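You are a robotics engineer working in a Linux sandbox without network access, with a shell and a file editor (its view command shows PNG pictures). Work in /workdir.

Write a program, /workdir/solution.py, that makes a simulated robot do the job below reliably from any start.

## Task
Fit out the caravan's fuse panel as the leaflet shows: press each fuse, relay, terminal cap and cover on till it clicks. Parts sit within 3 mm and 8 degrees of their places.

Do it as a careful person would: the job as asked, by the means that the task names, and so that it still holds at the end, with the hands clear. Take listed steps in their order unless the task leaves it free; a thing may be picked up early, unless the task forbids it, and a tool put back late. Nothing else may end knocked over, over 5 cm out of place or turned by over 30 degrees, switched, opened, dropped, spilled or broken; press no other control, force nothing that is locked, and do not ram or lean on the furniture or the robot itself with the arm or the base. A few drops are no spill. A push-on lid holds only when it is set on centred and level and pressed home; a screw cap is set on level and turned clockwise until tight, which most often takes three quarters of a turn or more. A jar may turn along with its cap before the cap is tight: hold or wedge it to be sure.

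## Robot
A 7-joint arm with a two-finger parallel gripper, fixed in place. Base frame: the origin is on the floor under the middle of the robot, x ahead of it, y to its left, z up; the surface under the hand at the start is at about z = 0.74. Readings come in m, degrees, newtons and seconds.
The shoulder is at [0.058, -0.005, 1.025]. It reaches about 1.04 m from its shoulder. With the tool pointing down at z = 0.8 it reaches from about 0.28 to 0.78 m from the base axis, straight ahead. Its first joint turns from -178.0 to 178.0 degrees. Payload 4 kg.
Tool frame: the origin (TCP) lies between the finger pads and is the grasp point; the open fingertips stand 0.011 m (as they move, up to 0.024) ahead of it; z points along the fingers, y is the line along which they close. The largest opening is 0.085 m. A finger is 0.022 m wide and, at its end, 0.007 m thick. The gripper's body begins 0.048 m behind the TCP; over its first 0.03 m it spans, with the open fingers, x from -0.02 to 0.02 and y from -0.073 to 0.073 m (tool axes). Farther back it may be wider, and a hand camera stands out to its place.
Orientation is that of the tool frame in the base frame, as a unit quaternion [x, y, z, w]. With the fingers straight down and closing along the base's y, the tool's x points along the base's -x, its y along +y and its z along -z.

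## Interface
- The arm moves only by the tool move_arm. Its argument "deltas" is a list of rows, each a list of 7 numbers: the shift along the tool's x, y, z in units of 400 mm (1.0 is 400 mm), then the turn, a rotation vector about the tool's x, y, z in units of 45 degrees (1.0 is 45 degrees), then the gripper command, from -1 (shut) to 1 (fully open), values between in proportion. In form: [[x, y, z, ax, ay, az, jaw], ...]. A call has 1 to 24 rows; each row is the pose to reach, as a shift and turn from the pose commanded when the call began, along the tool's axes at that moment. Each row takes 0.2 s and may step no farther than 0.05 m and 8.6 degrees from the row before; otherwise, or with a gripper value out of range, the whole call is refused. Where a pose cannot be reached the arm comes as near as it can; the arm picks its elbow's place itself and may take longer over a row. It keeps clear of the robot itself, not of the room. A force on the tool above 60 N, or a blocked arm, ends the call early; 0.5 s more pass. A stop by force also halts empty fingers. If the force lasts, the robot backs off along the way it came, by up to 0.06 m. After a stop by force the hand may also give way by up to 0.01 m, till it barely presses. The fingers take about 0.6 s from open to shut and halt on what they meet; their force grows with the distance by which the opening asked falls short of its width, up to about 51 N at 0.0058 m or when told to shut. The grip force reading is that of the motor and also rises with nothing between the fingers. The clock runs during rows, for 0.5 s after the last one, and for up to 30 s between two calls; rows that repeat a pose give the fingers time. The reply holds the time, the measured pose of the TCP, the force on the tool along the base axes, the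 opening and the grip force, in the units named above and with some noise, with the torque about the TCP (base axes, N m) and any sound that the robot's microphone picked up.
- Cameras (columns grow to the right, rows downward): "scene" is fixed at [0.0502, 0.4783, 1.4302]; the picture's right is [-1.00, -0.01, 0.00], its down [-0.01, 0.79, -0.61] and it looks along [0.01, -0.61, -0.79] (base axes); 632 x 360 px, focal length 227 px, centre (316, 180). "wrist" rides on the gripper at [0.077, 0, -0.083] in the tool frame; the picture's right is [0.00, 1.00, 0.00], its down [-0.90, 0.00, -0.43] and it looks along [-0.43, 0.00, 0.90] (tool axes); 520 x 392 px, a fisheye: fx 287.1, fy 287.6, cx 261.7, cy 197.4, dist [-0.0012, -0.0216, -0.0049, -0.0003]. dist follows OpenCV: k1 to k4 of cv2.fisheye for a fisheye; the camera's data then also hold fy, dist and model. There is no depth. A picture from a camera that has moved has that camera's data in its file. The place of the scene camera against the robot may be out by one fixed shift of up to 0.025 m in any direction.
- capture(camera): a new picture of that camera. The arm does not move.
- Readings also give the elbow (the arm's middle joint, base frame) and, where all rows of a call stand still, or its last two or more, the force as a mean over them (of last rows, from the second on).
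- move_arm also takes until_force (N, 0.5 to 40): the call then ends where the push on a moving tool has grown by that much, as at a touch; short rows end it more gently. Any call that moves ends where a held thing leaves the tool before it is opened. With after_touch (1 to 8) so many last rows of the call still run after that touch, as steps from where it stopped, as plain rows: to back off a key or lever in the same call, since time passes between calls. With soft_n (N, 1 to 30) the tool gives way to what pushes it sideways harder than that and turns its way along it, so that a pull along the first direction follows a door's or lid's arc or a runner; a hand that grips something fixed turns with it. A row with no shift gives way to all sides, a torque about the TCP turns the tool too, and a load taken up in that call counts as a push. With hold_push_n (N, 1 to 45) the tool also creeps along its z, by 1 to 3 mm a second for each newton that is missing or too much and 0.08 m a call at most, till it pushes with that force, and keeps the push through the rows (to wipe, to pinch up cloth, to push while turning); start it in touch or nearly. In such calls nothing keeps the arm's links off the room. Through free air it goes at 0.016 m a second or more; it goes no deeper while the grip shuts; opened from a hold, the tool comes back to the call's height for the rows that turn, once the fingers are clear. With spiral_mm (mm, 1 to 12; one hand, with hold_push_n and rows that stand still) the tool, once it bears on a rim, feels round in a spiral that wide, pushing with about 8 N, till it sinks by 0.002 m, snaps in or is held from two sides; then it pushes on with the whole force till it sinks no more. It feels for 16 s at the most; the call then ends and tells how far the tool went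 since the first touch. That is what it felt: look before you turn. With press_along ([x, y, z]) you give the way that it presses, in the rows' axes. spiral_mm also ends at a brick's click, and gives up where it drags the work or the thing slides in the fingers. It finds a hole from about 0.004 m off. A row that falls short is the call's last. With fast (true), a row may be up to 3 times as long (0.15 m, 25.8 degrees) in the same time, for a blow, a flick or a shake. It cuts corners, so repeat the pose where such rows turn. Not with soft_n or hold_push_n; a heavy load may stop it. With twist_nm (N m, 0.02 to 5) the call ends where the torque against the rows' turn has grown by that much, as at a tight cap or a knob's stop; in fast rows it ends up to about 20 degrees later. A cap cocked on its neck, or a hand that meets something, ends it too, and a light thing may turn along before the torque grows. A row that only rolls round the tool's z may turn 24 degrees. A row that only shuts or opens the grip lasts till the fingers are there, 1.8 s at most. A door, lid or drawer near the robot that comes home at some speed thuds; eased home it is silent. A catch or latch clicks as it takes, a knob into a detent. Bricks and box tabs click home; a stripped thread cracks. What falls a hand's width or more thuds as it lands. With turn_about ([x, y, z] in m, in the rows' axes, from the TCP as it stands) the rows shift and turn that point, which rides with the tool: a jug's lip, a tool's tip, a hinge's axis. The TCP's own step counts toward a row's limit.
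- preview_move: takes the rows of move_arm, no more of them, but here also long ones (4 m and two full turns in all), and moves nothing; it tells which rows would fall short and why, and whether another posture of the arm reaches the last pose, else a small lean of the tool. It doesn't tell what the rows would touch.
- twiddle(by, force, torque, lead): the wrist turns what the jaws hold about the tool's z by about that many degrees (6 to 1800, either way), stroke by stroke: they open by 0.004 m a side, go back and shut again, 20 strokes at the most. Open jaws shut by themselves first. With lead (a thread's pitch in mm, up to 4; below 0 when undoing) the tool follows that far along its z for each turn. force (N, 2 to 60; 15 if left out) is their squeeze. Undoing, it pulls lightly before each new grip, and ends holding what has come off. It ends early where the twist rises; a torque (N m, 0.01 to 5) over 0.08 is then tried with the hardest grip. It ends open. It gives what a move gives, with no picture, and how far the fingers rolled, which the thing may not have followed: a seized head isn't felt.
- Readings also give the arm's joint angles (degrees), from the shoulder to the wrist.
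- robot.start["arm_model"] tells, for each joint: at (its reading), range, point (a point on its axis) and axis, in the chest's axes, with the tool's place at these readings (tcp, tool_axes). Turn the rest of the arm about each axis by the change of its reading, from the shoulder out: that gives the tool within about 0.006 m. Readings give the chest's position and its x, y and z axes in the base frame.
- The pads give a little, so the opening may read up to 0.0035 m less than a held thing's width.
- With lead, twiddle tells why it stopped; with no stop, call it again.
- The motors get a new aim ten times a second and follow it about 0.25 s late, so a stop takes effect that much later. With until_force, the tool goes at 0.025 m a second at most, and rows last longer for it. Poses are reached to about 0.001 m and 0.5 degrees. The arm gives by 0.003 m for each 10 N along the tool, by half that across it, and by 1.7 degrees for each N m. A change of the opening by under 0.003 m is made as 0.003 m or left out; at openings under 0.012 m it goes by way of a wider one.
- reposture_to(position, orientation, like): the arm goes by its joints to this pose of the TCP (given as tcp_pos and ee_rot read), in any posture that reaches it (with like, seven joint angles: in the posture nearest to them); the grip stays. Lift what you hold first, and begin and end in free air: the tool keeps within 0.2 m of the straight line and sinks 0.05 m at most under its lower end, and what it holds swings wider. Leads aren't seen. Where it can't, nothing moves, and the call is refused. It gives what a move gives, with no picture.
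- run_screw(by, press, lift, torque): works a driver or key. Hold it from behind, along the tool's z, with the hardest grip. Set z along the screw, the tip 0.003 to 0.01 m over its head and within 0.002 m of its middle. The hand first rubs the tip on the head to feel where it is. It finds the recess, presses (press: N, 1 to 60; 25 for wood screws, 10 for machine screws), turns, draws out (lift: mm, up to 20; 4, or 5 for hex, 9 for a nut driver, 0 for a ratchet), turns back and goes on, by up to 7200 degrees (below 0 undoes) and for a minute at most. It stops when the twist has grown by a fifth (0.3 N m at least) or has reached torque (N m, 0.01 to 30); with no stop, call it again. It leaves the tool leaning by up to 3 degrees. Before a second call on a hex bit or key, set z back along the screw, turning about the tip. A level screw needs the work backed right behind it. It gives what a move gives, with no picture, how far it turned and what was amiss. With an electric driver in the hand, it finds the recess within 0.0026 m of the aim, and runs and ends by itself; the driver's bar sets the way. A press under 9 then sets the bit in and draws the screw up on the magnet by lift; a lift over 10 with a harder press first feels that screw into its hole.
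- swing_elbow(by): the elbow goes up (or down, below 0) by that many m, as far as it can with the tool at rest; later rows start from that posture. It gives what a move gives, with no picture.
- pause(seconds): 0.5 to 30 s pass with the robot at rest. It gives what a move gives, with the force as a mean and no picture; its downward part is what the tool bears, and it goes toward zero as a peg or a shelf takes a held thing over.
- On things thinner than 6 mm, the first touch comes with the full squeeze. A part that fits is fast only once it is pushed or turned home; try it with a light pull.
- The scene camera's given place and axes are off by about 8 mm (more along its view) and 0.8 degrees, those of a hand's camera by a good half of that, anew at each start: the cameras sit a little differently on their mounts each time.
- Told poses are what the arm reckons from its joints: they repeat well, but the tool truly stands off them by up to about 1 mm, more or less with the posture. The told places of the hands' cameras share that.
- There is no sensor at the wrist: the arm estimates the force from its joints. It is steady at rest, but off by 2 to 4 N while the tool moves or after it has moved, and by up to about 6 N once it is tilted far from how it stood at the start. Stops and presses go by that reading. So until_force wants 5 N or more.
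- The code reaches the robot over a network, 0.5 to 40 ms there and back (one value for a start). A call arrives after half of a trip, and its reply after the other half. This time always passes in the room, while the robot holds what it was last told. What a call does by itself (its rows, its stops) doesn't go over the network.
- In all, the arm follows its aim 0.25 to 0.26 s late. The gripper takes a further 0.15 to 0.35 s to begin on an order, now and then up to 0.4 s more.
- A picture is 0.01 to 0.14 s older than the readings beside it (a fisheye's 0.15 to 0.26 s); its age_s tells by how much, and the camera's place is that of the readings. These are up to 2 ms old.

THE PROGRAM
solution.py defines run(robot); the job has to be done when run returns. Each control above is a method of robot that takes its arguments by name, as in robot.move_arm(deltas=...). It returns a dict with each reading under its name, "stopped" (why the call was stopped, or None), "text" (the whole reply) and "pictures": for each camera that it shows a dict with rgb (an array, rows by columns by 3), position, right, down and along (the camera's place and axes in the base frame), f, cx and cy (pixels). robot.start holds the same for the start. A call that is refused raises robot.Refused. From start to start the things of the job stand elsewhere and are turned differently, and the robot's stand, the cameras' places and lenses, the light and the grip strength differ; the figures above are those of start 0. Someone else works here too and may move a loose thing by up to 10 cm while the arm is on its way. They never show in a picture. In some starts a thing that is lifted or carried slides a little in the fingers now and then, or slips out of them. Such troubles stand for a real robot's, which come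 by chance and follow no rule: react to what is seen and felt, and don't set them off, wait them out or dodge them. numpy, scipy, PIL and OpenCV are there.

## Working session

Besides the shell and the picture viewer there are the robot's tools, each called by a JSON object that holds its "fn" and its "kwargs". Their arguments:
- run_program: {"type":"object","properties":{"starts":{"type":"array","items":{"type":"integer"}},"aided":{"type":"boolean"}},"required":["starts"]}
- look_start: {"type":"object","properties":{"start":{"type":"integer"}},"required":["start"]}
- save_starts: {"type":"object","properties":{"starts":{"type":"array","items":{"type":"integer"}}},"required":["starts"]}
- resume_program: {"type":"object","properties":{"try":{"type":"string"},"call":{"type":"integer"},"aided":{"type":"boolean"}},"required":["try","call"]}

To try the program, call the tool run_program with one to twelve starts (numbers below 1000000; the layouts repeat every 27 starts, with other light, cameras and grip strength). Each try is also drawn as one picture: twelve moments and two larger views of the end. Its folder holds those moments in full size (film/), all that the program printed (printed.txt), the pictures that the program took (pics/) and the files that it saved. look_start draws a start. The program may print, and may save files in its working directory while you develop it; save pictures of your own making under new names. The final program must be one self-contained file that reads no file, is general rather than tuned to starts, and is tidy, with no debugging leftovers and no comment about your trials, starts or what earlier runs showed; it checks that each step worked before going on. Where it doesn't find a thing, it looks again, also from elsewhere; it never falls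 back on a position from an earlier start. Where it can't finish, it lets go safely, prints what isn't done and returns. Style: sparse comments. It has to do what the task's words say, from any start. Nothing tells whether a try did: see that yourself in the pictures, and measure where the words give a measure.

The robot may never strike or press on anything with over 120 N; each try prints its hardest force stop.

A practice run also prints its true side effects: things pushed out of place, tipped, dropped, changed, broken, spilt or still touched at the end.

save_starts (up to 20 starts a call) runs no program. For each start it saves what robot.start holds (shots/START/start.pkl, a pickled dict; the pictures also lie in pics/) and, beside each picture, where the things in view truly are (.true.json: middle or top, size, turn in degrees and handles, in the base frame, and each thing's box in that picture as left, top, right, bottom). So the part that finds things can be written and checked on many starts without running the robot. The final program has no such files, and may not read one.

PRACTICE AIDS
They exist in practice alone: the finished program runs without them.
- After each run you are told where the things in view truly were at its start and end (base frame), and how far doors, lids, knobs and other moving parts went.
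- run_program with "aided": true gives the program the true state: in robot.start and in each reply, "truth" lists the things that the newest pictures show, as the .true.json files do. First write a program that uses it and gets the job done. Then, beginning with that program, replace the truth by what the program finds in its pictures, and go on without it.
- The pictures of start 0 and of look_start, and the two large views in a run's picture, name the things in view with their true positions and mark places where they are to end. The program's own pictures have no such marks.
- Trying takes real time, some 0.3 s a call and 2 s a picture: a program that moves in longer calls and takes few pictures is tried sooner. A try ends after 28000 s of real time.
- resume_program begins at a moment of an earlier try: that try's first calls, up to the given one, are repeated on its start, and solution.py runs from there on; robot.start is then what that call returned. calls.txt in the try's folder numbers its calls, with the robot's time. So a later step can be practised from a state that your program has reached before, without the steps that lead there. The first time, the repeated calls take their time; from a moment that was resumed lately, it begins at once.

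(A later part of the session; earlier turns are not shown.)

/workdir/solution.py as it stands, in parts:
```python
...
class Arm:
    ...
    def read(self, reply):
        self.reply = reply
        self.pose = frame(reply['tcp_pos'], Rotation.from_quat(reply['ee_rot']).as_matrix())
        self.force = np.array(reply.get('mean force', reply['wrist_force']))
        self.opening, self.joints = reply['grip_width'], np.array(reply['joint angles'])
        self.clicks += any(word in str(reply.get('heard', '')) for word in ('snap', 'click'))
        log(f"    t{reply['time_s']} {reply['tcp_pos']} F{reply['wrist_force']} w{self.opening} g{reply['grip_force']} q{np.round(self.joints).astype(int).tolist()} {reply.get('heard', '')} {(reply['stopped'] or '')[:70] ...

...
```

```bash
cd /workdir && cat src/70_job*
```

```text
TABLE_HEIGHT = 0.74
HARDEST_PRESS = 50


def search_path(width, *first):
    """Small steps in the panel's axes: through some first points, then to and fro over a wider area."""
    sweeps = [(way * side * width, y) for y, way in ((1.3, 1), (-1.3, -1), (2.6, 1), (-2.6, -1)) for side in (1, -1)]
    turns = np.array([(0, 0), *first, *sweeps])
    steps = [np.linspace(a, b, round(np.linalg.norm(b - a) / 1.3) + 1)[1:] for a, b in zip(turns, turns[1:])]
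    return np.concatenate([turns[:1], *steps]) @ np.eye(2, 3) * MM


BLADE_SEARCH = search_path(3.9, (2.6, 0), (-3.9, 0), (3.9, 0))
HOOD_SEARCH = search_path(5.2, (0, -1.3), (0, 1.3), (0, 0), (3.9, 0), (-5.2, 0), (7.8, 0), (-7.8, 0))


class Slip(Trouble):
    """The held part has left the fingers."""


class Job:
    def __init__(self, robot):
        self.robot, self.arm = robot, Arm(robot)
        self.mount, self.scene, self.planner = np.zeros(6), None, None
        self.grasp, self.lost_at = None, None

    def look(self):
        time.sleep(0.3)  # the pictures lag behind the arm
        picture = self.robot.capture(camera='wrist')['pictures']['wrist']
        view = View(picture, self.arm.pose, self.arm.opening, self.mount)
        if self.scene:
            self.scene.paint(view)
        self.shots = getattr(self, 'shots', 0) + 1; log('   picture', self.shots); pickle.dump((picture, self.arm.pose, self.arm.opening, self.mount, self.scene and (self.scene.panel, self.scene.gains, self.scene.edge, [(t.shape.name, t.paint, t.pose, t.fitted) for t in self.scene.things])), open(f'p{self.shots:03d}.pkl', 'wb'))  # DBG
        return view

    @staticmethod
    def overhead(radius, azimuth, z, lean):
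        return frame(radius * bearing(azimuth) + z * UP, hand_axes(azimuth, lean, azimuth))

    def find_panel(self):
        first = View(self.robot.start['pictures']['wrist'], self.arm.pose, self.arm.opening, self.mount)
        panel = spot_panel(first, TABLE_HEIGHT)
        azimuth = 0.6 * heading(self.arm.pose[:3, 3]) if panel is None else heading(panel[:3, 3])
        for swing in (0, -25, 25, -50, 50):
            self.arm.reposture(self.overhead(0.48, azimuth + swing, TABLE_HEIGHT + 0.26, 15))
            view = self.look()
            panel = spot_panel(view, TABLE_HEIGHT)
            if panel is not None:
                return panel, view
        raise Trouble('the panel was not found')

    def survey(self, panel):
        views = []
        for k, swing in enumerate((44, 22, 0, -22, -44)):
            for radius, height, lean in ((0.38, 0.22, 10), (0.64, 0.23, 28))[::-1 if k % 2 else 1]:
                pose = self.overhead(radius, heading(panel[:3, 3]) + swing, panel[2, 3] + height, lean)
                if self.scene:
                    self.travel(pose, FULL_OPENING)
                else:
                    self.arm.go(pose)
                views.append(self.look())
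        return views

    def get_bearings(self):
        """Finds the panel, calibrates the camera on its labels and takes stock of the table."""
        panel, view = self.find_panel()
        views = [view]
        for twist, lean, distance in ((90, 25, 0.23), (0, -25, 0.21), (0, 10, 0.22), (180, 10, 0.22)):
            twist += heading(panel[:3, 0])
            R = hand_axes(twist, lean, twist)
            eye = apply(panel, PANEL_TOP * MM * UP) - distance * R @ turn(y=-14) @ UP
            self.arm.go(frame(eye - R @ CAMERA_PLACE, R))
            views.append(self.look())
        rough = [spot_panel(view, panel[2, 3], panel) for view in views]
        panel = self.calibrate(views, [pose if pose is None else refine_panel(view, pose, (7, 4, 2, 1.5), (9, 9, 9, 0.5, 0.5, 1))
                                       for view, pose in zip(views, rough)], panel)
        views += self.survey(panel)
        panel = self.calibrate(views, [refine_panel(view, panel) for view in views], panel)
        log('panel', panel[:3, 3], heading(panel[:3, 0]))  # DBG
        self.scene = Scene(panel, views)
        self.scene.detect(views)
        self.planner = Planner(self.arm, self.scene)

    def calibrate(self, views, edges, panel):
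        usable = [(view, found) for view, found in zip(views, edges) if found is not None]
        if len(usable) < 2:
            raise Trouble("the panel's labels could not be made out")
        self.mount, panel = calibrate(*zip(*usable), panel, self.mount)
        for view in views:
            view.remount(self.mount)
        return panel

    def check_hold(self):
        arm = self.arm
        if self.grasp and ('left the tool' in (arm.reply['stopped'] or '') or arm.reply['grip_force'] < 5
                           or arm.opening < self.grasp.least_width):
            self.lost_at = apply(arm.pose @ self.grasp.held, self.grasp.shape.middle)
            self.grasp = None
            raise Slip('the part slipped out of the fingers')

    def travel(self, target, opening=None):
        load = self.grasp.load if self.grasp else None
        width = self.grasp.width if self.grasp else self.arm.asked_opening if opening is None else opening
        A, via, B = self.planner.route(target, width, load)
        step = 0.03 if self.grasp else 0.04
        legs = [(A, (), None)] * bool(A[2, 3] > self.arm.aim[2, 3] + MM) + [(B, via, opening)]
        for pose, points, jaws in legs + [(target, (), None)] * bool(B[2, 3] > target[2, 3]):
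            for _ in range(2):
                arrived = self.arm.go(pose, step, points, jaws)
                self.check_hold()
                if arrived or np.linalg.norm(self.arm.pose[:3, 3] - pose[:3, 3]) > 0.02:
                    break
                points = ()
            if not arrived:
                raise Trouble('the arm did not get through')

    def touch(self, pose, beyond=3 * MM):
        """Lowers the tool till it meets something. Returns how far above the pose it then stands."""
        self.arm.touch(shifted(pose, -beyond * UP))
        self.check_hold()
        return self.arm.pose[2, 3] - pose[2, 3]

    def rise(self, by):
        self.arm.go(self.arm.above(self.arm.aim, by), 0.015)
        self.check_hold()

    def let_go(self, opening, rise):
        if np.linalg.norm(self.arm.lag()) > 1.5 * MM:
            self.arm.move(self.arm.pose)
        self.grasp = None
        self.arm.grip(opening)
        self.rise(rise)

    def inspect(self, spot, radius=0.06, height=0.16):
        spot = np.array([*spot[:2], self.scene.table])
        views = []
        for pose in self.planner.viewpoints(spot, height):
            self.travel(pose, FULL_OPENING)
            self.arm.raise_elbow()
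            views.append(self.look())
        self.scene.update(views, spot, radius)

    def find(self, seat):
        """A part for this seat, seen from close by."""
        def candidates():
            return self.scene.loose(seat.shape, seat.paint)

        def nearest(spot, within=np.inf):
            distances = [np.linalg.norm((thing.middle - spot)[:2]) for thing in candidates()]
            return candidates()[np.argmin(distances)] if min(distances, default=within) < within else None

        missing, surveys = self.scene.wanted(seat.shape, seat.paint), 0
        for _ in range(8):
            if self.lost_at is not None:
                spot, self.lost_at = self.lost_at, None
                self.inspect(spot, 0.07)
                if nearest(spot, 0.04):
                    return nearest(spot)
                if len(candidates()) < missing:
                    self.inspect(spot, 0.17, 0.26)
            elif not candidates() or (len(candidates()) < missing and not surveys):
                if surveys == 2:
                    break
                surveys += 1
                self.scene.update(self.survey(self.scene.panel), self.scene.panel[:3, 3], 1.0)
                for thing in self.scene.loose(paint=seat.paint):
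                    if len(self.scene.loose(thing.shape, thing.paint)) > self.scene.wanted(thing.shape, thing.paint):
                        self.inspect(thing.middle)  # from afar one shape may pass for another
            else:
                self.lost_at = nearest(apply(self.scene.panel, seat.place)).middle
        return None

    def hover(self, grasp):
        self.travel(shifted(grasp.tool, 0.012 * UP - 0.045 * grasp.tool[:3, 2]), grasp.opening)

    def pick(self, part, seat):
        """Takes the part. Returns the part's and the tool's pose on a stage, or None twice if it can go to its seat."""
        first = self.planner.plan(part, seat)
        if first is None:
            raise Trouble('the fingers have no room beside it')
        self.hover(first[0])
        seen = self.scene.refit(part, [self.look()])
        log('   refit', seen.told(), 'moved', (seen.middle - part.middle) / MM)  # DBG
        moved = np.linalg.norm(seen.middle - part.middle)
        if seen.quality < 0.4 or moved > 8 * MM:
            raise Trouble('it does not lie where it was expected')
        if moved > 2 * MM or part.shape is not COVER:
            part.pose = seen.pose
        grasp, stage, put = self.planner.plan(part, seat) or first
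        log('  grasp', grasp.shape.name, 'direct' if stage is None else 'to stage', f'cost {grasp.cost:.1f} axis {grasp.axis} lean {angle_between(grasp.tool[:3, 2], -UP):.0f} roll {self.arm.roll(grasp.tool):.0f}', grasp.tool[:3, 3], grasp.opening, grasp.feel)  # DBG
        self.planner.failed.append(grasp.tool)
        if np.abs(grasp.tool - first[0].tool).max() > 0.1 or grasp.opening != first[0].opening:
            self.hover(grasp)
        lowest = Hand(grasp.opening).lowest(grasp.tool)
        self.arm.go(shifted(grasp.tool, (part.bottom + part.height - lowest + 0.006) * UP))
        height = self.touch(grasp.tool, 3 * MM * grasp.feel)
        log('   height at grasp', height / MM)  # DBG
        if height > 2.5 * MM:
            raise Trouble('a finger came down on something')
        grasp.close_at(raised_to(self.arm.pose, grasp.tool[2, 3]) if grasp.feel else self.arm.pose)
        narrowest = grasp.width if grasp.shape is part.shape else np.ptp(part.shape.core, axis=0).min()
        width = self.arm.grip(0 if part.shape.blades else narrowest - 4.5 * MM)
        empty = self.arm.reply['grip_force'] < 8
        if empty or not grasp.least_width < width < (grasp.width + 2.5 * MM if stage is None else grasp.opening - MM):
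            if empty:
                self.scene.things.remove(part)
            self.let_go(grasp.opening, 0.03)
            raise Trouble('the fingers did not close on it squarely')
        self.planner.failed.pop()
        self.scene.things.remove(part)
        self.grasp = grasp
        return stage, put

    def set_down(self, seat, stage, put):
        self.travel(shifted(put, 0.012 * UP))
        height = self.touch(put, 8 * MM)
        log('   set down at height', height / MM)  # DBG
        part = Thing(self.grasp.shape, seat.paint, stage)
        self.scene.things.append(part)
        self.lost_at = part.middle
        self.let_go(self.grasp.opening, 0.03)
        return part

    def put_back(self, seat):
        """Sets the held part down on the free table."""
        shape = self.grasp.shape
        for up, ready in [(up, ready) for ready in (shape is seat.shape, False) for up in shape.ups]:
            upward = self.grasp.held[:3, :3] @ up
            if abs(upward[1]) < 0.2 and -29 < np.degrees(np.arctan2(upward[0], -upward[2])) < 69:
                found = self.planner.staging([self.grasp], shape, up, seat, ready=ready)
                if found:
                    return self.set_down(seat, *found[1:])
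        raise Trouble('there is no place to set it down')

    def feel_for_socket(self, seat, home):
        """Slides the part over its socket under a light push, till blades are caught or a hood has sunk on."""
        for offset in (BLADE_SEARCH if seat.shape.blades else HOOD_SEARCH) @ self.scene.panel[:3, :3].T:
            wanted = raised_to(shifted(home, offset), self.arm.pose[2, 3])
            self.arm.bear(wanted, 1.8 * MM)
            self.check_hold()
            log('     slide', (offset @ self.scene.panel[:3, :3] / MM).round(1), ((self.arm.pose - home)[:3, 3] @ self.scene.panel[:3, :3] / MM).round(1))  # DBG
            caught = np.linalg.norm((self.arm.pose - wanted)[:2, 3]) > 2.3 * MM
            if caught if seat.shape.blades else self.arm.pose[2, 3] - home[2, 3] < (4.7 if caught else 2.3) * MM:
                return shifted(home, (0.9 * self.arm.pose + 0.1 * wanted - home)[:3, 3] * [1, 1, 0])
        raise Trouble('its socket was not felt')

    def press(self, home, down_to):
        """Pushes straight down, a little harder each time, till it clicks or the tool is that near to `home`."""
        clicks, z = self.arm.clicks, self.arm.pose[2, 3] - 3 * MM
        for _ in range(22):
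            z -= 2.5 * MM
            self.arm.bear(raised_to(home, self.arm.pose[2, 3]), self.arm.pose[2, 3] - z)
            self.check_hold()
            off = (self.arm.pose - home)[:3, 3]
            log('     press', (off @ self.scene.panel[:3, :3] / MM).round(1), self.arm.force)  # DBG
            if (self.arm.clicks > clicks or off[2] < down_to or np.linalg.norm(off[:2]) > 3 * MM
                    or self.arm.force[2] > HARDEST_PRESS or self.arm.reply['stopped']):
                break
        self.arm.move(raised_to(home, self.arm.pose[2, 3]), 0.008)
        return off[2]

    def insert(self, seat):
        """Pushes the held part into its socket and lets go."""
        home = self.planner.seated_tool(self.grasp, seat)
        if home is None:
            raise Trouble('the hand has no room at the seat')
        self.travel(shifted(home, (seat.mouth + 0.012) * UP))
        self.look(); log('   held', self.grasp.held.round(5).tolist())  # DBG
        height = self.touch(home, 0)
        log('   touched', (height - seat.mouth) / MM, 'over the mouth', ((self.arm.pose - home)[:3, 3] @ self.scene.panel[:3, :3] / MM).round(1))  # DBG
        if height > seat.mouth + 4 * MM:
            raise Trouble('it does not sit in the fingers as planned')
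        home = self.feel_for_socket(seat, home)
        if self.press(home, 3 * MM if seat.shape is FUSE else -2 * MM) > seat.mouth - 2 * MM:
            raise Trouble('it did not go into its socket')
        self.let_go(self.grasp.width + 8 * MM, seat.shape.core[1, 2] + 0.012)

    def press_home(self, seat):
        """Presses on the part's top with shut fingers. Returns how far above its seat it then stands."""
        top = apply(self.scene.panel, seat.place + seat.shape.core[1, 2] * UP)
        home = frame(top + fingertip(0) * UP, hand_axes(heading(self.scene.panel[:3, 0])))
        self.travel(shifted(home, (seat.mouth + 0.008 if seat.shape is not CAP else 0.015) * UP), 0)
        height = self.touch(home)
        log('   top felt', height / MM)  # DBG
        if -1.5 * MM < height < seat.mouth + 0.5 * MM:
            height = self.press(home, -2 * MM)
        self.rise(0.02)
        return height

    def fit(self, seat):
        part, misfits = None, 0
        for _ in range(22):
            try:
                if self.grasp:
                    misfits += 1
                    if misfits % 2 or seat.shape.blades:
                        self.put_back(seat)
                    else:
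                        self.grasp.turn_over()  # the pictures don't tell which side of a hood is open
                        part = self.put_back(seat)
                part = part or self.find(seat)
                if part is None:
                    return False
                self.lost_at = part.middle
                stage, put = self.pick(part, seat)
                if stage is not None:
                    part = self.set_down(seat, stage, put)
                    part = part if part.shape is seat.shape else None
                    continue
                clicks = self.arm.clicks
                self.insert(seat)
                part = Thing(seat.shape, seat.paint, self.scene.panel @ frame(seat.place))
                self.scene.things.append(part)
                self.lost_at = part.middle
                height = self.press_home(seat) if self.arm.clicks == clicks else 0
                log('  END', seat.name, 'height', height / MM, 'clicks', self.arm.clicks - clicks)  # DBG
                if self.arm.clicks == clicks and abs(height) > 0.7 * MM:
                    raise Trouble('it did not click')
                part.fitted, self.lost_at = True, None
                return True
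            except Trouble as trouble:
                print(f'{seat.name}: {trouble}')
                log('  TROUBLE', seat.name, trouble)  # DBG
                part = None
                self.back_off(0.025)
        return False

    def back_off(self, by):
        if np.linalg.norm(self.arm.lag()) > 1.5 * MM:
            self.arm.move(self.arm.pose)
        try:
            self.rise(by)
        except Slip:
            pass

    def leave(self, seat):
        """Ends with empty fingers, well above the work."""
        try:
            if self.grasp:
                self.put_back(seat)
        except Trouble:
            if self.grasp:
                self.arm.touch(raised_to(self.arm.pose, self.scene.table))
                self.let_go(self.grasp.opening, 0.03)
        self.back_off(0.1)

    def run(self):
        """Returns the seats that are still empty."""
        self.get_bearings()
        for k, seat in enumerate(SEATS):
            log('SEAT', seat.name, self.arm.reply['time_s'])  # DBG
            if not self.fit(seat):
                self.leave(seat)
                return SEATS[k:]
        self.leave(SEATS[-1])
        return []


def run(robot):
    try:
        left = Job(robot).run()
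        print('Not done: ' + '; '.join(seat.name for seat in left) if left else 'Every part has clicked home.')
    except Trouble as trouble:
        print(f'Not done: the panel is not fitted out, since {trouble}.')
```

```bash
cd /workdir && python3 build.py && python3 -c "import ast;ast.parse(open('solution.py').read())" && wc -l solution.py && cp -r src src_026 && cat build.py lg.py lg2.py seg.py
```

```text
1639 solution.py
import sys,glob,re
args=sys.argv[1:]; final='--final' in args; extra=[a for a in args if a.endswith('.py')]
out='lib.py' if '--lib' in args else 'solution.py'
fs=sorted(glob.glob('src/[0-9][0-9]_*.py'))+extra
t='\n\n'.join(open(f).read().strip('\n')+'\n' for f in fs)
if final: t=''.join(l for l in t.splitlines(True) if not l.rstrip().endswith('# DBG'))
open(out,'w').write(t); compile(t,out,'exec')
if out!='lib.py' and not final: open('lib.py','w').write('\n\n'.join(open(f).read().strip('\n')+'\n' for f in fs if f not in extra))
import sys,glob,re
# summary of a run: python3 lg.py 019 [start] [-v]
a=[x for x in sys.argv[1:] if x[0]!='-']
for d in sorted(glob.glob(f'runs/{a[0]}_start'+(a[1] if len(a)>1 else '*'))):
    L=open(d+'/log.txt').read().splitlines(); n=sum(l.startswith('  END') and not l.endswith('clicks 0') for l in L)
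    tl=[l for l in L if re.match(r'    t\d',l)][-1].split()[0]
    print(d,'clicked',n,tl,'|',open(d+'/printed.txt').read().strip().splitlines()[-1][:100])
    for i,l in enumerate(L):
        if 'TROUBLE' in l or (l.startswith('  END') and l.endswith('clicks 0')) or 'missed by' in l or 'grasp lump' in l: print('    ',i+1,l.strip()[:120])
import sys,glob,re,itertools
# per-seat summary of troubles: lg2.py RUN [start]
a=sys.argv[1:]
for d in sorted(glob.glob(f'runs/{a[0]}_start'+(a[1] if len(a)>1 else '*'))):
    L=open(d+'/log.txt').read().splitlines(); print(d[5:]); idx=[i for i,l in enumerate(L) if l.startswith('SEAT')]+[len(L)]
    for k,(i,j) in enumerate(zip(idx,idx[1:])):
        S=L[i:j]; name=L[i][5:].rsplit(' ',1)[0]; tr=[l.split(name)[1].strip() for l in S if 'TROUBLE' in l]
        fail=any('FAILED' in l for l in S); tr=[t for t in tr if 'deliberate' not in t]
        if fail or len(tr)>1:
            key=lambda t:' '.join(t.split()[-3:])
            print(f'   seat {k} line {i+1}',"FAIL" if fail else 'ok',[f'{n}x{t}' for t in dict.fromkeys(map(key,tr)) for n in [list(map(key,tr)).count(t)]])
import sys,re
# seg.py RUN START SEAT [maxlines] [-all]: compact log of one seat from its first DROP/slip on
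r,s,k=sys.argv[1:4]; n=int(sys.argv[4]) if len(sys.argv)>4 else 14
L=open(f'runs/{r}_start{s}/log.txt').read().splitlines(); idx=[i for i,l in enumerate(L) if l.startswith('SEAT')]+[len(L)]
S=L[idx[int(k)]:idx[int(k)+1]]; name=S[0][5:].rsplit(' ',1)[0]; w=name.split()[0] if 'cover' not in name else 'clear'
first=0 if '-all' in sys.argv else next((i for i,l in enumerate(S) if 'DROP' in l or 'TROUBLE' in l),0); out=[]
for l in S[first:]:
    l=re.sub(r'\s+',' ',l.replace(name,'')).strip().replace('clear fuse ','clear ').replace('[ ','[').replace(' ]',']')
    if l.startswith('picture') and out: out[-1]+=' p'+l.split()[1]
    elif re.match(f'DROP|TRUTH|TROUBLE|FAILED|END|grasp |refit|seen {w}|rejected {w}|touched|top felt|height at|set down',l): out.append(l[:120])
out=[re.sub(r'(p\d+)( p\d+){2,} (p\d+)',r'\1..\3',l) for l in out]
print('\n'.join(out[:n]+(['...']+[l for l in out[n:] if l.startswith('TRUTH')][-2:] if len(out)>n else [])))
```

{"fn": "run_program", "kwargs": {"starts": [66,67,68,69,70,71,72,73,74,75,76,77]}}

```text
start 66: the program ran to its end; ended at 922 s after 740 calls; force stops 0; side effects: none; picture: runs/026_start66/film.png
truly, at the start (base frame, m): red fuse middle [0.441, -0.019, 0.743], turned -77.0 degrees; orange fuse middle [0.319, 0.379, 0.743], turned 52.0 degrees; blue fuse middle [0.669, 0.419, 0.743], turned 78.0 degrees; yellow fuse middle [0.647, -0.111, 0.743], turned 102.0 degrees; blue fuse middle [0.396, -0.217, 0.743], turned 137.0 degrees; green fuse middle [0.437, 0.175, 0.743], turned 101.0 degrees; orange fuse middle [0.783, -0.235, 0.743], turned -146.0 degrees; yellow fuse middle [0.724, 0.453, 0.743], turned -70.0 degrees; red fuse middle [0.406, 0.041, 0.743], turned 9.0 degrees; black relay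 middle [0.663, 0.04, 0.748], turned -88.0 degrees; purple relay middle [0.615, -0.2, 0.753], turned -8.0 degrees; black relay middle [0.451, -0.26, 0.748], turned 174.0 degrees; red terminal cap middle [0.625, -0.318, 0.751], turned -67.0 degrees; black terminal cap middle [0.661, -0.417, 0.751], turned -139.0 degrees; fuse cover middle [0.67, 0.239, 0.752], turned 92.0 degrees; fuse cover middle [0.453, 0.516, 0.752], turned -110.0 degrees
truly, at the end (base frame, m): red fuse middle [0.58, 0.08, 0.779], turned -90.0 degrees; orange fuse middle [0.58, 0.132, 0.778], turned -90.0 degrees; blue fuse middle [0.58, 0.107, 0.78], turned -90.0 degrees; red fuse middle [0.58, 0.158, 0.779], turned -90.0 degrees; yellow fuse middle [0.58, 0.054, 0.779], turned -90.0 degrees; blue fuse middle [0.52, 0.158, 0.779], turned -90.0 degrees; green fuse middle [0.52, 0.132, 0.779], turned -90.0 degrees; orange fuse middle [0.52, 0.106, 0.778], turned -90.0 degrees; yellow fuse middle [0.52, 0.08, 0.779], turned -90.0 degrees; red fuse middle [0.52, 0.054, 0.779], turned -90.0 degrees; black relay middle [0.594, -0.002, 0.787], turned -90.0 degrees; purple relay middle [0.55, -0.002, 0.787], turned -90.0 degrees; black relay middle [0.506, -0.002, 0.787], turned -90.0 degrees; red terminal cap middle [0.58, -0.058, 0.779], turned -59.0 degrees; black terminal cap middle [0.52, -0.058, 0.779], turned 169.0 degrees; fuse cover middle [0.58, 0.106, 0.781], turned 90.0 degrees
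black relay in socket 3: the part slipped out of the fingers
Every part has clicked home.

start 67: the program ran to its end; ended at 1015 s after 812 calls; force stops 0; side effects: none; picture: runs/026_start67/film.png
truly, at the start (base frame, m): red fuse middle [0.468, -0.201, 0.743], turned 141.0 degrees; orange fuse middle [0.626, 0.402, 0.743], turned 113.0 degrees; red fuse middle [0.706, 0.337, 0.743], turned 106.0 degrees; yellow fuse middle [0.412, -0.342, 0.743], turned -62.0 degrees; blue fuse middle [0.682, -0.324, 0.743], turned 37.0 degrees; green fuse middle [0.635, 0.273, 0.743], turned 152.0 degrees; orange fuse middle [0.75, -0.406, 0.743], turned 133.0 degrees; yellow fuse middle [0.589, 0.256, 0.743], turned 73.0 degrees; red fuse middle [0.673, -0.272, 0.743], turned -94.0 degrees; black relay middle [0.572, -0.286, 0.748], turned -25.0 degrees; purple relay middle [0.735, -0.261, 0.748], turned -131.0 degrees; black relay middle [0.599, -0.123, 0.748], turned -104.0 degrees; red terminal cap middle [0.352, -0.165, 0.751], turned 79.0 degrees; black terminal cap middle [0.344, -0.237, 0.751], turned 111.0 degrees; fuse cover middle [0.391, 0.359, 0.752], turned -75.0 degrees; fuse holder middle [0.525, 0.335, 0.746], turned -90.0 degrees
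truly, at the end (base frame, m): red fuse middle [0.58, 0.08, 0.778], turned -90.0 degrees; orange fuse middle [0.58, 0.132, 0.778], turned -90.0 degrees; blue fuse middle [0.58, 0.106, 0.778], turned -90.0 degrees; red fuse middle [0.58, 0.158, 0.778], turned -90.0 degrees; yellow fuse middle [0.52, 0.08, 0.778], turned -90.0 degrees; blue fuse middle [0.52, 0.158, 0.778], turned 90.0 degrees; green fuse middle [0.52, 0.132, 0.778], turned 90.0 degrees; orange fuse middle [0.52, 0.106, 0.779], turned -90.0 degrees; yellow fuse middle [0.58, 0.054, 0.778], turned -90.0 degrees; red fuse middle [0.52, 0.054, 0.779], turned -90.0 degrees; black relay middle [0.506, -0.002, 0.787], turned 90.0 degrees; purple relay middle [0.55, -0.002, 0.787], turned -90.0 degrees; black relay middle [0.594, -0.002, 0.787], turned -90.0 degrees; red terminal cap middle [0.58, -0.058, 0.779], turned 76.0 degrees; black terminal cap middle [0.52, -0.058, 0.779], turned 129.0 degrees; fuse cover middle [0.58, 0.106, 0.781], turned -90.0 degrees
blue fuse in place 1 of the front row: the part slipped out of the fingers
green fuse in place 2 of the front row: the part slipped out of the fingers
black relay in socket 1: the part slipped out of the fingers
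black relay in socket 3: the part slipped out of the fingers
Every part has clicked home.

start 68: the program ran to its end; ended at 939 s after 737 calls; force stops 0; side effects: none; picture: runs/026_start68/film.png
truly, at the start (base frame, m): red fuse middle [0.449, 0.062, 0.743], turned -102.0 degrees; red fuse middle [0.373, 0.421, 0.743], turned -41.0 degrees; yellow fuse middle [0.694, -0.313, 0.743], turned 175.0 degrees; blue fuse middle [0.674, -0.244, 0.743], turned 81.0 degrees; green fuse middle [0.655, 0.155, 0.743], turned 101.0 degrees; orange fuse middle [0.457, -0.188, 0.743], turned 106.0 degrees; yellow fuse middle [0.471, 0.219, 0.743], turned 130.0 degrees; red fuse middle [0.406, -0.354, 0.743], turned -98.0 degrees; black relay middle [0.37, -0.006, 0.748], turned 42.0 degrees; purple relay middle [0.58, -0.398, 0.748], turned 99.0 degrees; black relay middle [0.706, -0.403, 0.748], turned 79.0 degrees; red terminal cap middle [0.785, -0.27, 0.751], turned -19.0 degrees; black terminal cap middle [0.698, -0.066, 0.751], turned -101.0 degrees; fuse cover middle [0.627, 0.467, 0.752], turned 86.0 degrees; fuse cover middle [0.724, 0.397, 0.752], turned 134.0 degrees; fuse holder middle [0.525, -0.235, 0.746], turned -90.0 degrees
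truly, at the end (base frame, m): red fuse middle [0.58, 0.158, 0.779], turned -90.0 degrees; orange fuse middle [0.58, 0.132, 0.778], turned -90.0 degrees; blue fuse middle [0.58, 0.106, 0.778], turned -90.0 degrees; red fuse middle [0.58, 0.08, 0.779], turned -90.0 degrees; yellow fuse middle [0.52, 0.08, 0.778], turned -90.0 degrees; blue fuse middle [0.52, 0.158, 0.778], turned -90.0 degrees; green fuse middle [0.52, 0.132, 0.779], turned -90.0 degrees; orange fuse middle [0.521, 0.106, 0.779], turned -90.0 degrees; yellow fuse middle [0.58, 0.054, 0.779], turned -90.0 degrees; red fuse middle [0.52, 0.054, 0.778], turned -90.0 degrees; black relay middle [0.594, -0.002, 0.787], turned -90.0 degrees; purple relay middle [0.55, -0.002, 0.787], turned -90.0 degrees; black relay middle [0.506, -0.002, 0.787], turned -90.0 degrees; red terminal cap middle [0.58, -0.058, 0.779], turned 43.0 degrees; black terminal cap middle [0.52, -0.058, 0.779], turned -136.0 degrees; fuse cover middle [0.52, 0.106, 0.781], turned 90.0 degrees
yellow fuse in place 5 of the back row: the fingers did not close on it squarely
red fuse in place 5 of the front row: the part slipped out of the fingers
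Every part has clicked home.

start 69: the program ran to its end; ended at 961 s after 788 calls; force stops 0; side effects: none; picture: runs/026_start69/film.png
truly, at the start (base frame, m): red fuse middle [0.754, 0.083, 0.743], turned 49.0 degrees; orange fuse middle [0.727, 0.157, 0.743], turned -173.0 degrees; blue fuse middle [0.474, 0.095, 0.743], turned -173.0 degrees; red fuse middle [0.697, 0.05, 0.743], turned 139.0 degrees; yellow fuse middle [0.583, -0.405, 0.743], turned 25.0 degrees; blue fuse middle [0.799, -0.195, 0.743], turned -79.0 degrees; green fuse middle [0.524, 0.37, 0.743], turned 43.0 degrees; orange fuse middle [0.772, -0.259, 0.743], turned -122.0 degrees; yellow fuse middle [0.476, 0.282, 0.743], turned -29.0 degrees; red fuse middle [0.472, 0.17, 0.743], turned 68.0 degrees; black relay middle [0.498, -0.219, 0.748], turned 7.0 degrees; purple relay middle [0.703, -0.058, 0.748], turned -154.0 degrees; black relay middle [0.652, -0.381, 0.748], turned 41.0 degrees; red terminal cap middle [0.623, -0.082, 0.751], turned -180.0 degrees; black terminal cap middle [0.723, -0.137, 0.751], turned 15.0 degrees; fuse cover middle [0.674, 0.359, 0.752], turned 69.0 degrees
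truly, at the end (base frame, m): red fuse middle [0.57, 0.104, 0.779], turned -90.0 degrees; orange fuse middle [0.63, 0.182, 0.778], turned -90.0 degrees; blue fuse middle [0.63, 0.156, 0.778], turned -90.0 degrees; red fuse middle [0.63, 0.13, 0.778], turned -90.0 degrees; yellow fuse middle [0.57, 0.13, 0.779], turned -90.0 degrees; blue fuse middle [0.57, 0.208, 0.778], turned -90.0 degrees; green fuse middle [0.57, 0.182, 0.778], turned -90.0 degrees; orange fuse middle [0.57, 0.156, 0.779], turned -90.0 degrees; yellow fuse middle [0.63, 0.104, 0.778], turned -90.0 degrees; red fuse middle [0.63, 0.208, 0.778], turned -90.0 degrees; black relay middle [0.644, 0.048, 0.787], turned -90.0 degrees; purple relay middle [0.6, 0.048, 0.787], turned -90.0 degrees; black relay middle [0.556, 0.048, 0.787], turned -90.0 degrees; red terminal cap middle [0.63, -0.008, 0.779], turned 165.0 degrees; black terminal cap middle [0.57, -0.008, 0.779], turned -14.0 degrees; fuse cover middle [0.63, 0.156, 0.781], turned 90.0 degrees
Every part has clicked home.

start 70: the program ran to its end; ended at 999 s after 785 calls; force stops 0; side effects: none; picture: runs/026_start70/film.png
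truly, at the start (base frame, m): red fuse middle [0.403, -0.316, 0.743], turned -98.0 degrees; orange fuse middle [0.437, -0.271, 0.743], turned -60.0 degrees; blue fuse middle [0.432, -0.146, 0.743], turned 84.0 degrees; red fuse middle [0.693, -0.236, 0.743], turned 147.0 degrees; yellow fuse middle [0.138, -0.623, 0.743], turned -121.0 degrees; blue fuse middle [0.302, -0.445, 0.743], turned 82.0 degrees; green fuse middle [0.623, -0.099, 0.743], turned -63.0 degrees; orange fuse middle [0.273, -0.49, 0.743], turned -44.0 degrees; yellow fuse middle [0.55, -0.27, 0.745], turned 145.0 degrees; red fuse middle [0.178, -0.801, 0.743], turned 117.0 degrees; black relay middle [0.184, -0.497, 0.748], turned -152.0 degrees; purple relay middle [0.425, -0.581, 0.748], turned -4.0 degrees; black relay middle [0.219, -0.773, 0.748], turned -13.0 degrees; red terminal cap middle [0.249, -0.413, 0.751], turned 11.0 degrees; black terminal cap middle [0.168, -0.549, 0.751], turned -22.0 degrees; fuse cover middle [0.588, -0.405, 0.752], turned 60.0 degrees
truly, at the end (base frame, m): red fuse middle [0.502, -0.389, 0.779], turned -135.0 degrees; orange fuse middle [0.539, -0.352, 0.779], turned -135.0 degrees; blue fuse middle [0.514, -0.291, 0.778], turned -135.0 degrees; red fuse middle [0.557, -0.334, 0.778], turned -135.0 degrees; yellow fuse middle [0.46, -0.347, 0.778], turned -135.0 degrees; blue fuse middle [0.52, -0.37, 0.778], turned -135.0 degrees; green fuse middle [0.497, -0.31, 0.778], turned -135.0 degrees; orange fuse middle [0.478, -0.328, 0.779], turned -135.0 degrees; yellow fuse middle [0.484, -0.407, 0.778], turned -135.0 degrees; red fuse middle [0.441, -0.364, 0.779], turned -135.0 degrees; black relay middle [0.453, -0.457, 0.787], turned -135.0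 degrees; purple relay middle [0.423, -0.425, 0.787], turned -135.0 degrees; black relay middle [0.391, -0.394, 0.787], turned 45.0 degrees; red terminal cap middle [0.404, -0.487, 0.779], turned 0.0 degrees; black terminal cap middle [0.362, -0.444, 0.779], turned -27.0 degrees; fuse cover middle [0.52, -0.371, 0.781], turned 45.0 degrees
red fuse in place 1 of the back row: the part slipped out of the fingers
blue fuse in place 3 of the back row: the part slipped out of the fingers
black relay in socket 3: the part slipped out of the fingers
black relay in socket 3: the part slipped out of the fingers
Every part has clicked home.

start 71: the program ran to its end; ended at 906 s after 749 calls; force stops 0; side effects: none; picture: runs/026_start71/film.png
truly, at the start (base frame, m): red fuse middle [0.693, 0.204, 0.743], turned -49.0 degrees; orange fuse middle [0.699, 0.367, 0.743], turned 60.0 degrees; blue fuse middle [0.407, 0.664, 0.743], turned 2.0 degrees; red fuse middle [0.425, 0.416, 0.743], turned -71.0 degrees; yellow fuse middle [0.316, -0.088, 0.743], turned -113.0 degrees; blue fuse middle [0.429, -0.04, 0.743], turned -53.0 degrees; green fuse middle [0.357, 0.307, 0.743], turned 75.0 degrees; orange fuse middle [0.404, 0.259, 0.743], turned 115.0 degrees; red fuse middle [0.63, 0.06, 0.743], turned -86.0 degrees; black relay middle [0.587, -0.158, 0.748], turned -77.0 degrees; purple relay middle [0.713, -0.111, 0.748], turned 150.0 degrees; black relay middle [0.662, -0.254, 0.748], turned 158.0 degrees; red terminal cap middle [0.472, 0.071, 0.751], turned 88.0 degrees; black terminal cap middle [0.672, 0.152, 0.751], turned -34.0 degrees; fuse cover middle [0.595, 0.546, 0.752], turned -81.0 degrees; fuse cover middle [0.72, 0.49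, 0.752], turned 171.0 degrees
truly, at the end (base frame, m): red fuse middle [0.58, 0.28, 0.779], turned -90.0 degrees; orange fuse middle [0.58, 0.332, 0.778], turned -90.0 degrees; blue fuse middle [0.519, 0.358, 0.778], turned -90.0 degrees; red fuse middle [0.58, 0.358, 0.779], turned -90.0 degrees; yellow fuse middle [0.52, 0.28, 0.778], turned -90.0 degrees; blue fuse middle [0.58, 0.306, 0.778], turned -90.0 degrees; green fuse middle [0.52, 0.332, 0.778], turned -90.0 degrees; orange fuse middle [0.52, 0.306, 0.778], turned -90.0 degrees; yellow fuse middle [0.58, 0.254, 0.78], turned -90.0 degrees; red fuse middle [0.52, 0.254, 0.778], turned -90.0 degrees; black relay middle [0.594, 0.198, 0.787], turned -90.0 degrees; purple relay middle [0.55, 0.198, 0.787], turned -90.0 degrees; black relay middle [0.506, 0.198, 0.787], turned -90.0 degrees; red terminal cap middle [0.58, 0.142, 0.779], turned 47.0 degrees; black terminal cap middle [0.52, 0.142, 0.779], turned -78.0 degrees; fuse cover middle [0.52, 0.306, 0.781], turned -90.0 degrees
Every part has clicked home.

start 72: the program ran to its end; ended at 1084 s after 888 calls; force stops 0; side effects: none; picture: runs/026_start72/film.png
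truly, at the start (base frame, m): red fuse middle [0.453, -0.292, 0.743], turned -69.0 degrees; orange fuse middle [0.627, 0.367, 0.743], turned 78.0 degrees; blue fuse middle [0.392, 0.146, 0.743], turned 25.0 degrees; red fuse middle [0.678, 0.157, 0.743], turned 59.0 degrees; yellow fuse middle [0.453, -0.355, 0.743], turned 71.0 degrees; blue fuse middle [0.682, -0.347, 0.743], turned -91.0 degrees; orange fuse middle [0.547, -0.462, 0.743], turned -97.0 degrees; yellow fuse middle [0.441, 0.263, 0.743], turned -154.0 degrees; red fuse middle [0.383, -0.461, 0.743], turned 76.0 degrees; black relay middle [0.694, -0.032, 0.748], turned 136.0 degrees; purple relay middle [0.358, -0.318, 0.748], turned 45.0 degrees; black relay middle [0.674, -0.196, 0.748], turned -14.0 degrees; red terminal cap middle [0.684, -0.107, 0.751], turned 170.0 degrees; black terminal cap middle [0.388, -0.382, 0.751], turned -74.0 degrees; fuse cover middle [0.61, 0.243, 0.752], turned -83.0 degrees; fuse cover middle [0.373, 0.352, 0.752], turned 81.0 degrees
truly, at the end (base frame, m): red fuse middle [0.58, -0.02, 0.778], turned -90.0 degrees; orange fuse middle [0.58, 0.032, 0.779], turned -90.0 degrees; blue fuse middle [0.58, 0.006, 0.778], turned -90.0 degrees; red fuse middle [0.58, 0.058, 0.779], turned -90.0 degrees; yellow fuse middle [0.58, -0.046, 0.779], turned -90.0 degrees; blue fuse middle [0.52, 0.058, 0.779], turned -90.0 degrees; green fuse middle [0.52, 0.032, 0.779], turned -90.0 degrees; orange fuse middle [0.519, 0.006, 0.779], turned -90.0 degrees; yellow fuse middle [0.52, -0.02, 0.778], turned -90.0 degrees; red fuse middle [0.52, -0.046, 0.779], turned -90.0 degrees; black relay middle [0.506, -0.102, 0.787], turned -90.0 degrees; purple relay middle [0.55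, -0.102, 0.787], turned -90.0 degrees; black relay middle [0.594, -0.102, 0.787], turned -90.0 degrees; red terminal cap middle [0.58, -0.158, 0.779], turned 158.0 degrees; black terminal cap middle [0.52, -0.158, 0.779], turned -46.0 degrees; fuse cover middle [0.58, 0.006, 0.781], turned -90.0 degrees
blue fuse in place 3 of the back row: the fingers did not close on it squarely
cover of the front row: its socket was not felt
cover of the front row: the part slipped out of the fingers
cover of the front row: the part slipped out of the fingers
Every part has clicked home.

start 73: the program ran to its end; ended at 895 s after 724 calls; force stops 0; side effects: none; picture: runs/026_start73/film.png
truly, at the start (base frame, m): red fuse middle [0.438, -0.282, 0.743], turned 124.0 degrees; orange fuse middle [0.329, 0.006, 0.743], turned -162.0 degrees; blue fuse middle [0.6, 0.198, 0.743], turned 22.0 degrees; red fuse middle [0.436, 0.038, 0.743], turned -2.0 degrees; yellow fuse middle [0.473, -0.353, 0.743], turned -138.0 degrees; blue fuse middle [0.68, -0.012, 0.743], turned 58.0 degrees; green fuse middle [0.598, 0.269, 0.743], turned -94.0 degrees; orange fuse middle [0.702, -0.426, 0.743], turned -8.0 degrees; yellow fuse middle [0.683, 0.069, 0.743], turned -104.0 degrees; red fuse middle [0.672, -0.305, 0.743], turned 70.0 degrees; black relay middle [0.696, -0.19, 0.748], turned -174.0 degrees; purple relay middle [0.41, -0.157, 0.748], turned 114.0 degrees; black relay middle [0.697, -0.241, 0.748], turned -167.0 degrees; black terminal cap middle [0.394, -0.268, 0.751], turned -80.0 degrees; fuse cover middle [0.528, 0.401, 0.752], turned -176.0 degrees; fuse cover middle [0.816, 0.315, 0.752], turned -63.0 degrees
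truly, at the end (base frame, m): red fuse middle [0.58, -0.02, 0.778], turned -90.0 degrees; orange fuse middle [0.58, 0.032, 0.78], turned -90.0 degrees; blue fuse middle [0.52, 0.058, 0.779], turned -90.0 degrees; red fuse middle [0.58, 0.058, 0.779], turned -90.0 degrees; yellow fuse middle [0.52, -0.02, 0.779], turned -90.0 degrees; blue fuse middle [0.58, 0.006, 0.779], turned -90.0 degrees; green fuse middle [0.52, 0.032, 0.779], turned -90.0 degrees; orange fuse middle [0.52, 0.006, 0.778], turned -90.0 degrees; yellow fuse middle [0.58, -0.046, 0.778], turned -90.0 degrees; red fuse middle [0.52, -0.046, 0.779], turned -90.0 degrees; black relay middle [0.594, -0.102, 0.787], turned -90.0 degrees; purple relay middle [0.55, -0.102, 0.787], turned -90.0 degrees; black relay middle [0.506, -0.102, 0.787], turned -90.0 degrees; red terminal cap middle [0.58, -0.158, 0.779], turned -74.0 degrees; black terminal cap middle [0.52, -0.158, 0.779], turned -62.0 degrees; fuse cover middle [0.52, 0.006, 0.781], turned 90.0 degrees
red fuse in place 1 of the back row: the fingers did not close on it squarely
Every part has clicked home.

start 74: the program ran to its end; ended at 523 s after 408 calls; force stops 0; side effects: none; picture: runs/026_start74/film.png
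truly, at the start (base frame, m): red fuse middle [0.485, -0.415, 0.743], turned 34.0 degrees; orange fuse middle [0.615, 0.147, 0.743], turned 35.0 degrees; blue fuse middle [0.434, -0.004, 0.743], turned 79.0 degrees; red fuse middle [0.424, 0.245, 0.743], turned 150.0 degrees; yellow fuse middle [0.683, -0.159, 0.743], turned 170.0 degrees; blue fuse middle [0.682, -0.237, 0.743], turned -9.0 degrees; green fuse middle [0.647, 0.042, 0.743], turned 40.0 degrees; orange fuse middle [0.419, -0.291, 0.743], turned -160.0 degrees; black relay middle [0.671, -0.549, 0.748], turned 59.0 degrees; purple relay middle [0.424, -0.359, 0.748], turned -107.0 degrees; black relay middle [0.593, -0.234, 0.748], turned 91.0 degrees; red terminal cap middle [0.44, -0.554, 0.751], turned 174.0 degrees; black terminal cap middle [0.686, -0.374, 0.751], turned -66.0 degrees; fuse cover middle [0.677, 0.205, 0.752], turned 91.0 degrees; fuse cover middle [0.678, 0.334, 0.752], turned -160.0 degrees; fuse holder middle [0.525, -0.335, 0.746], turned -90.0 degrees
truly, at the end (base frame, m): red fuse middle [0.485, -0.415, 0.743], turned 34.0 degrees; orange fuse middle [0.58, 0.032, 0.779], turned -90.0 degrees; blue fuse middle [0.58, 0.006, 0.779], turned -90.0 degrees; red fuse middle [0.58, -0.02, 0.779], turned -90.0 degrees; yellow fuse middle [0.683, -0.159, 0.743], turned 170.0 degrees; blue fuse middle [0.52, 0.058, 0.779], turned -90.0 degrees; green fuse middle [0.52, 0.032, 0.779], turned -90.0 degrees; orange fuse middle [0.45, -0.14, 0.749], turned 74.0 degrees; yellow fuse middle [0.58, -0.046, 0.779], turned -90.0 degrees; red fuse middle [0.58, 0.058, 0.778], turned -90.0 degrees; black relay middle [0.671, -0.549, 0.748], turned 59.0 degrees; purple relay middle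 [0.424, -0.359, 0.748], turned -107.0 degrees; black relay middle [0.593, -0.234, 0.748], turned 91.0 degrees; red terminal cap middle [0.44, -0.554, 0.751], turned 174.0 degrees; black terminal cap middle [0.686, -0.374, 0.751], turned -66.0 degrees; fuse cover middle [0.677, 0.205, 0.752], turned 91.0 degrees
orange fuse in place 3 of the front row: the part slipped out of the fingers
Not done: orange fuse in place 3 of the front row; yellow fuse in place 4 of the front row; red fuse in place 5 of the front row; black relay in socket 1; purple relay in socket 2; black relay in socket 3; red terminal cap; black terminal cap; cover of the back row; cover of the front row

start 75: the program ran to its end; ended at 938 s after 725 calls; force stops 0; side effects: none; picture: runs/026_start75/film.png
truly, at the start (base frame, m): red fuse middle [0.705, -0.325, 0.743], turned 61.0 degrees; orange fuse middle [0.47, 0.394, 0.743], turned 86.0 degrees; blue fuse middle [0.662, 0.105, 0.743], turned 75.0 degrees; red fuse middle [0.69, 0.162, 0.743], turned -128.0 degrees; yellow fuse middle [0.781, -0.346, 0.743], turned -178.0 degrees; blue fuse middle [0.37, -0.074, 0.743], turned -60.0 degrees; green fuse middle [0.459, 0.161, 0.743], turned -57.0 degrees; orange fuse middle [0.665, -0.124, 0.743], turned 143.0 degrees; yellow fuse middle [0.396, 0.148, 0.743], turned -109.0 degrees; red fuse middle [0.635, -0.357, 0.743], turned 0.0 degrees; black relay middle [0.671, -0.268, 0.748], turned -13.0 degrees; purple relay middle [0.589, -0.237, 0.752], turned 173.0 degrees; black relay middle [0.436, -0.039, 0.748], turned -19.0 degrees; red terminal cap middle [0.553, -0.428, 0.751], turned 96.0 degrees; black terminal cap middle [0.584, -0.504, 0.751], turned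 -12.0 degrees; fuse cover middle [0.664, 0.356, 0.752], turned -101.0 degrees
truly, at the end (base frame, m): red fuse middle [0.58, 0.03, 0.778], turned -90.0 degrees; orange fuse middle [0.52, 0.056, 0.779], turned -90.0 degrees; blue fuse middle [0.58, 0.056, 0.779], turned -90.0 degrees; red fuse middle [0.58, 0.108, 0.778], turned -90.0 degrees; yellow fuse middle [0.52, 0.03, 0.779], turned -90.0 degrees; blue fuse middle [0.52, 0.108, 0.778], turned -90.0 degrees; green fuse middle [0.52, 0.082, 0.779], turned -90.0 degrees; orange fuse middle [0.58, 0.082, 0.779], turned 90.0 degrees; yellow fuse middle [0.58, 0.004, 0.778], turned -90.0 degrees; red fuse middle [0.52, 0.004, 0.779], turned -90.0 degrees; black relay middle [0.506, -0.052, 0.787], turned -90.0 degrees; purple relay middle [0.55, -0.052, 0.787], turned -90.0 degrees; black relay middle [0.594, -0.052, 0.787], turned -90.0 degrees; red terminal cap middle [0.58, -0.108, 0.779], turned 105.0 degrees; black terminal cap middle [0.52, -0.108, 0.779], turned -5.0 degrees; fuse cover middle [0.58, 0.056, 0.781], turned -90.0 degrees
orange fuse in place 2 of the back row: the part slipped out of the fingers
Every part has clicked home.

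start 76: the program ran to its end; ended at 951 s after 761 calls; force stops 0; side effects: none; picture: runs/026_start76/film.png
truly, at the start (base frame, m): red fuse middle [0.391, -0.125, 0.743], turned 159.0 degrees; orange fuse middle [0.45, -0.154, 0.743], turned 15.0 degrees; blue fuse middle [0.333, 0.18, 0.743], turned 48.0 degrees; red fuse middle [0.68, 0.336, 0.743], turned -3.0 degrees; yellow fuse middle [0.674, -0.533, 0.743], turned -126.0 degrees; blue fuse middle [0.701, -0.267, 0.743], turned -13.0 degrees; green fuse middle [0.692, 0.194, 0.743], turned -159.0 degrees; orange fuse middle [0.46, -0.098, 0.743], turned 178.0 degrees; yellow fuse middle [0.445, 0.137, 0.743], turned 99.0 degrees; red fuse middle [0.325, -0.291, 0.743], turned -3.0 degrees; black relay middle [0.619, -0.456, 0.748], turned 7.0 degrees; purple relay middle [0.364, -0.187, 0.748], turned 105.0 degrees; black relay middle [0.685, -0.15, 0.748], turned 84.0 degrees; red terminal cap middle [0.54, -0.477, 0.751], turned -11.0 degrees; black terminal cap middle [0.647, -0.204, 0.751], turned -110.0 degrees; fuse cover middle [0.429, 0.031, 0.752], turned -98.0 degrees
truly, at the end (base frame, m): red fuse middle [0.581, 0.058, 0.779], turned -90.0 degrees; orange fuse middle [0.52, 0.006, 0.779], turned -90.0 degrees; blue fuse middle [0.52, 0.058, 0.78], turned -90.0 degrees; red fuse middle [0.58, -0.02, 0.779], turned -90.0 degrees; yellow fuse middle [0.52, -0.02, 0.779], turned -90.0 degrees; blue fuse middle [0.58, 0.006, 0.778], turned -90.0 degrees; green fuse middle [0.52, 0.032, 0.779], turned -90.0 degrees; orange fuse middle [0.581, 0.032, 0.779], turned -90.0 degrees; yellow fuse middle [0.58, -0.046, 0.779], turned -90.0 degrees; red fuse middle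 [0.52, -0.046, 0.779], turned -90.0 degrees; black relay middle [0.506, -0.102, 0.787], turned -90.0 degrees; purple relay middle [0.55, -0.102, 0.787], turned -90.0 degrees; black relay middle [0.594, -0.102, 0.787], turned -90.0 degrees; red terminal cap middle [0.58, -0.158, 0.779], turned 10.0 degrees; black terminal cap middle [0.52, -0.158, 0.779], turned -125.0 degrees; fuse cover middle [0.58, 0.006, 0.781], turned -90.0 degrees
Every part has clicked home.

start 77: the program ran to its end; ended at 927 s after 739 calls; force stops 0; side effects: none; picture: runs/026_start77/film.png
truly, at the start (base frame, m): red fuse middle [0.668, 0.021, 0.743], turned -51.0 degrees; orange fuse middle [0.507, 0.263, 0.743], turned -120.0 degrees; blue fuse middle [0.714, 0.127, 0.743], turned 85.0 degrees; red fuse middle [0.619, 0.391, 0.743], turned 80.0 degrees; blue fuse middle [0.715, 0.076, 0.743], turned 53.0 degrees; green fuse middle [0.648, 0.422, 0.743], turned -14.0 degrees; orange fuse middle [0.496, 0.056, 0.743], turned -138.0 degrees; yellow fuse middle [0.496, 0.563, 0.743], turned -178.0 degrees; red fuse middle [0.742, -0.267, 0.743], turned -117.0 degrees; black relay middle [0.503, -0.21, 0.748], turned -92.0 degrees; purple relay middle [0.601, -0.237, 0.748], turned -158.0 degrees; black relay middle [0.517, 0.01, 0.748], turned -135.0 degrees; red terminal cap middle [0.531, -0.289, 0.751], turned 33.0 degrees; black terminal cap middle [0.428, 0.047, 0.751], turned -53.0 degrees; fuse cover middle [0.456, 0.197, 0.752], turned 83.0 degrees; fuse cover middle [0.752, 0.587, 0.752], turned -87.0 degrees
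truly, at the end (base frame, m): red fuse middle [0.63, 0.23, 0.779], turned -90.0 degrees; orange fuse middle [0.63, 0.282, 0.779], turned -90.0 degrees; blue fuse middle [0.63, 0.256, 0.778], turned -90.0 degrees; red fuse middle [0.63, 0.308, 0.778], turned -90.0 degrees; yellow fuse middle [0.63, 0.204, 0.779], turned -90.0 degrees; blue fuse middle [0.57, 0.308, 0.779], turned -90.0 degrees; green fuse middle [0.569, 0.282, 0.778], turned -90.0 degrees; orange fuse middle [0.57, 0.256, 0.779], turned -90.0 degrees; yellow fuse middle [0.57, 0.23, 0.779], turned -90.0 degrees; red fuse middle [0.57, 0.204, 0.779], turned -90.0 degrees; black relay middle [0.556, 0.149, 0.787], turned -90.0 degrees; purple relay middle [0.6, 0.148, 0.787], turned -90.0 degrees; black relay middle [0.644, 0.148, 0.787], turned -90.0 degrees; red terminal cap middle [0.63, 0.092, 0.779], turned 43.0 degrees; black terminal cap middle [0.57, 0.092, 0.779], turned -98.0 degrees; fuse cover middle [0.63, 0.256, 0.781], turned 90.0 degrees
Every part has clicked home.
```

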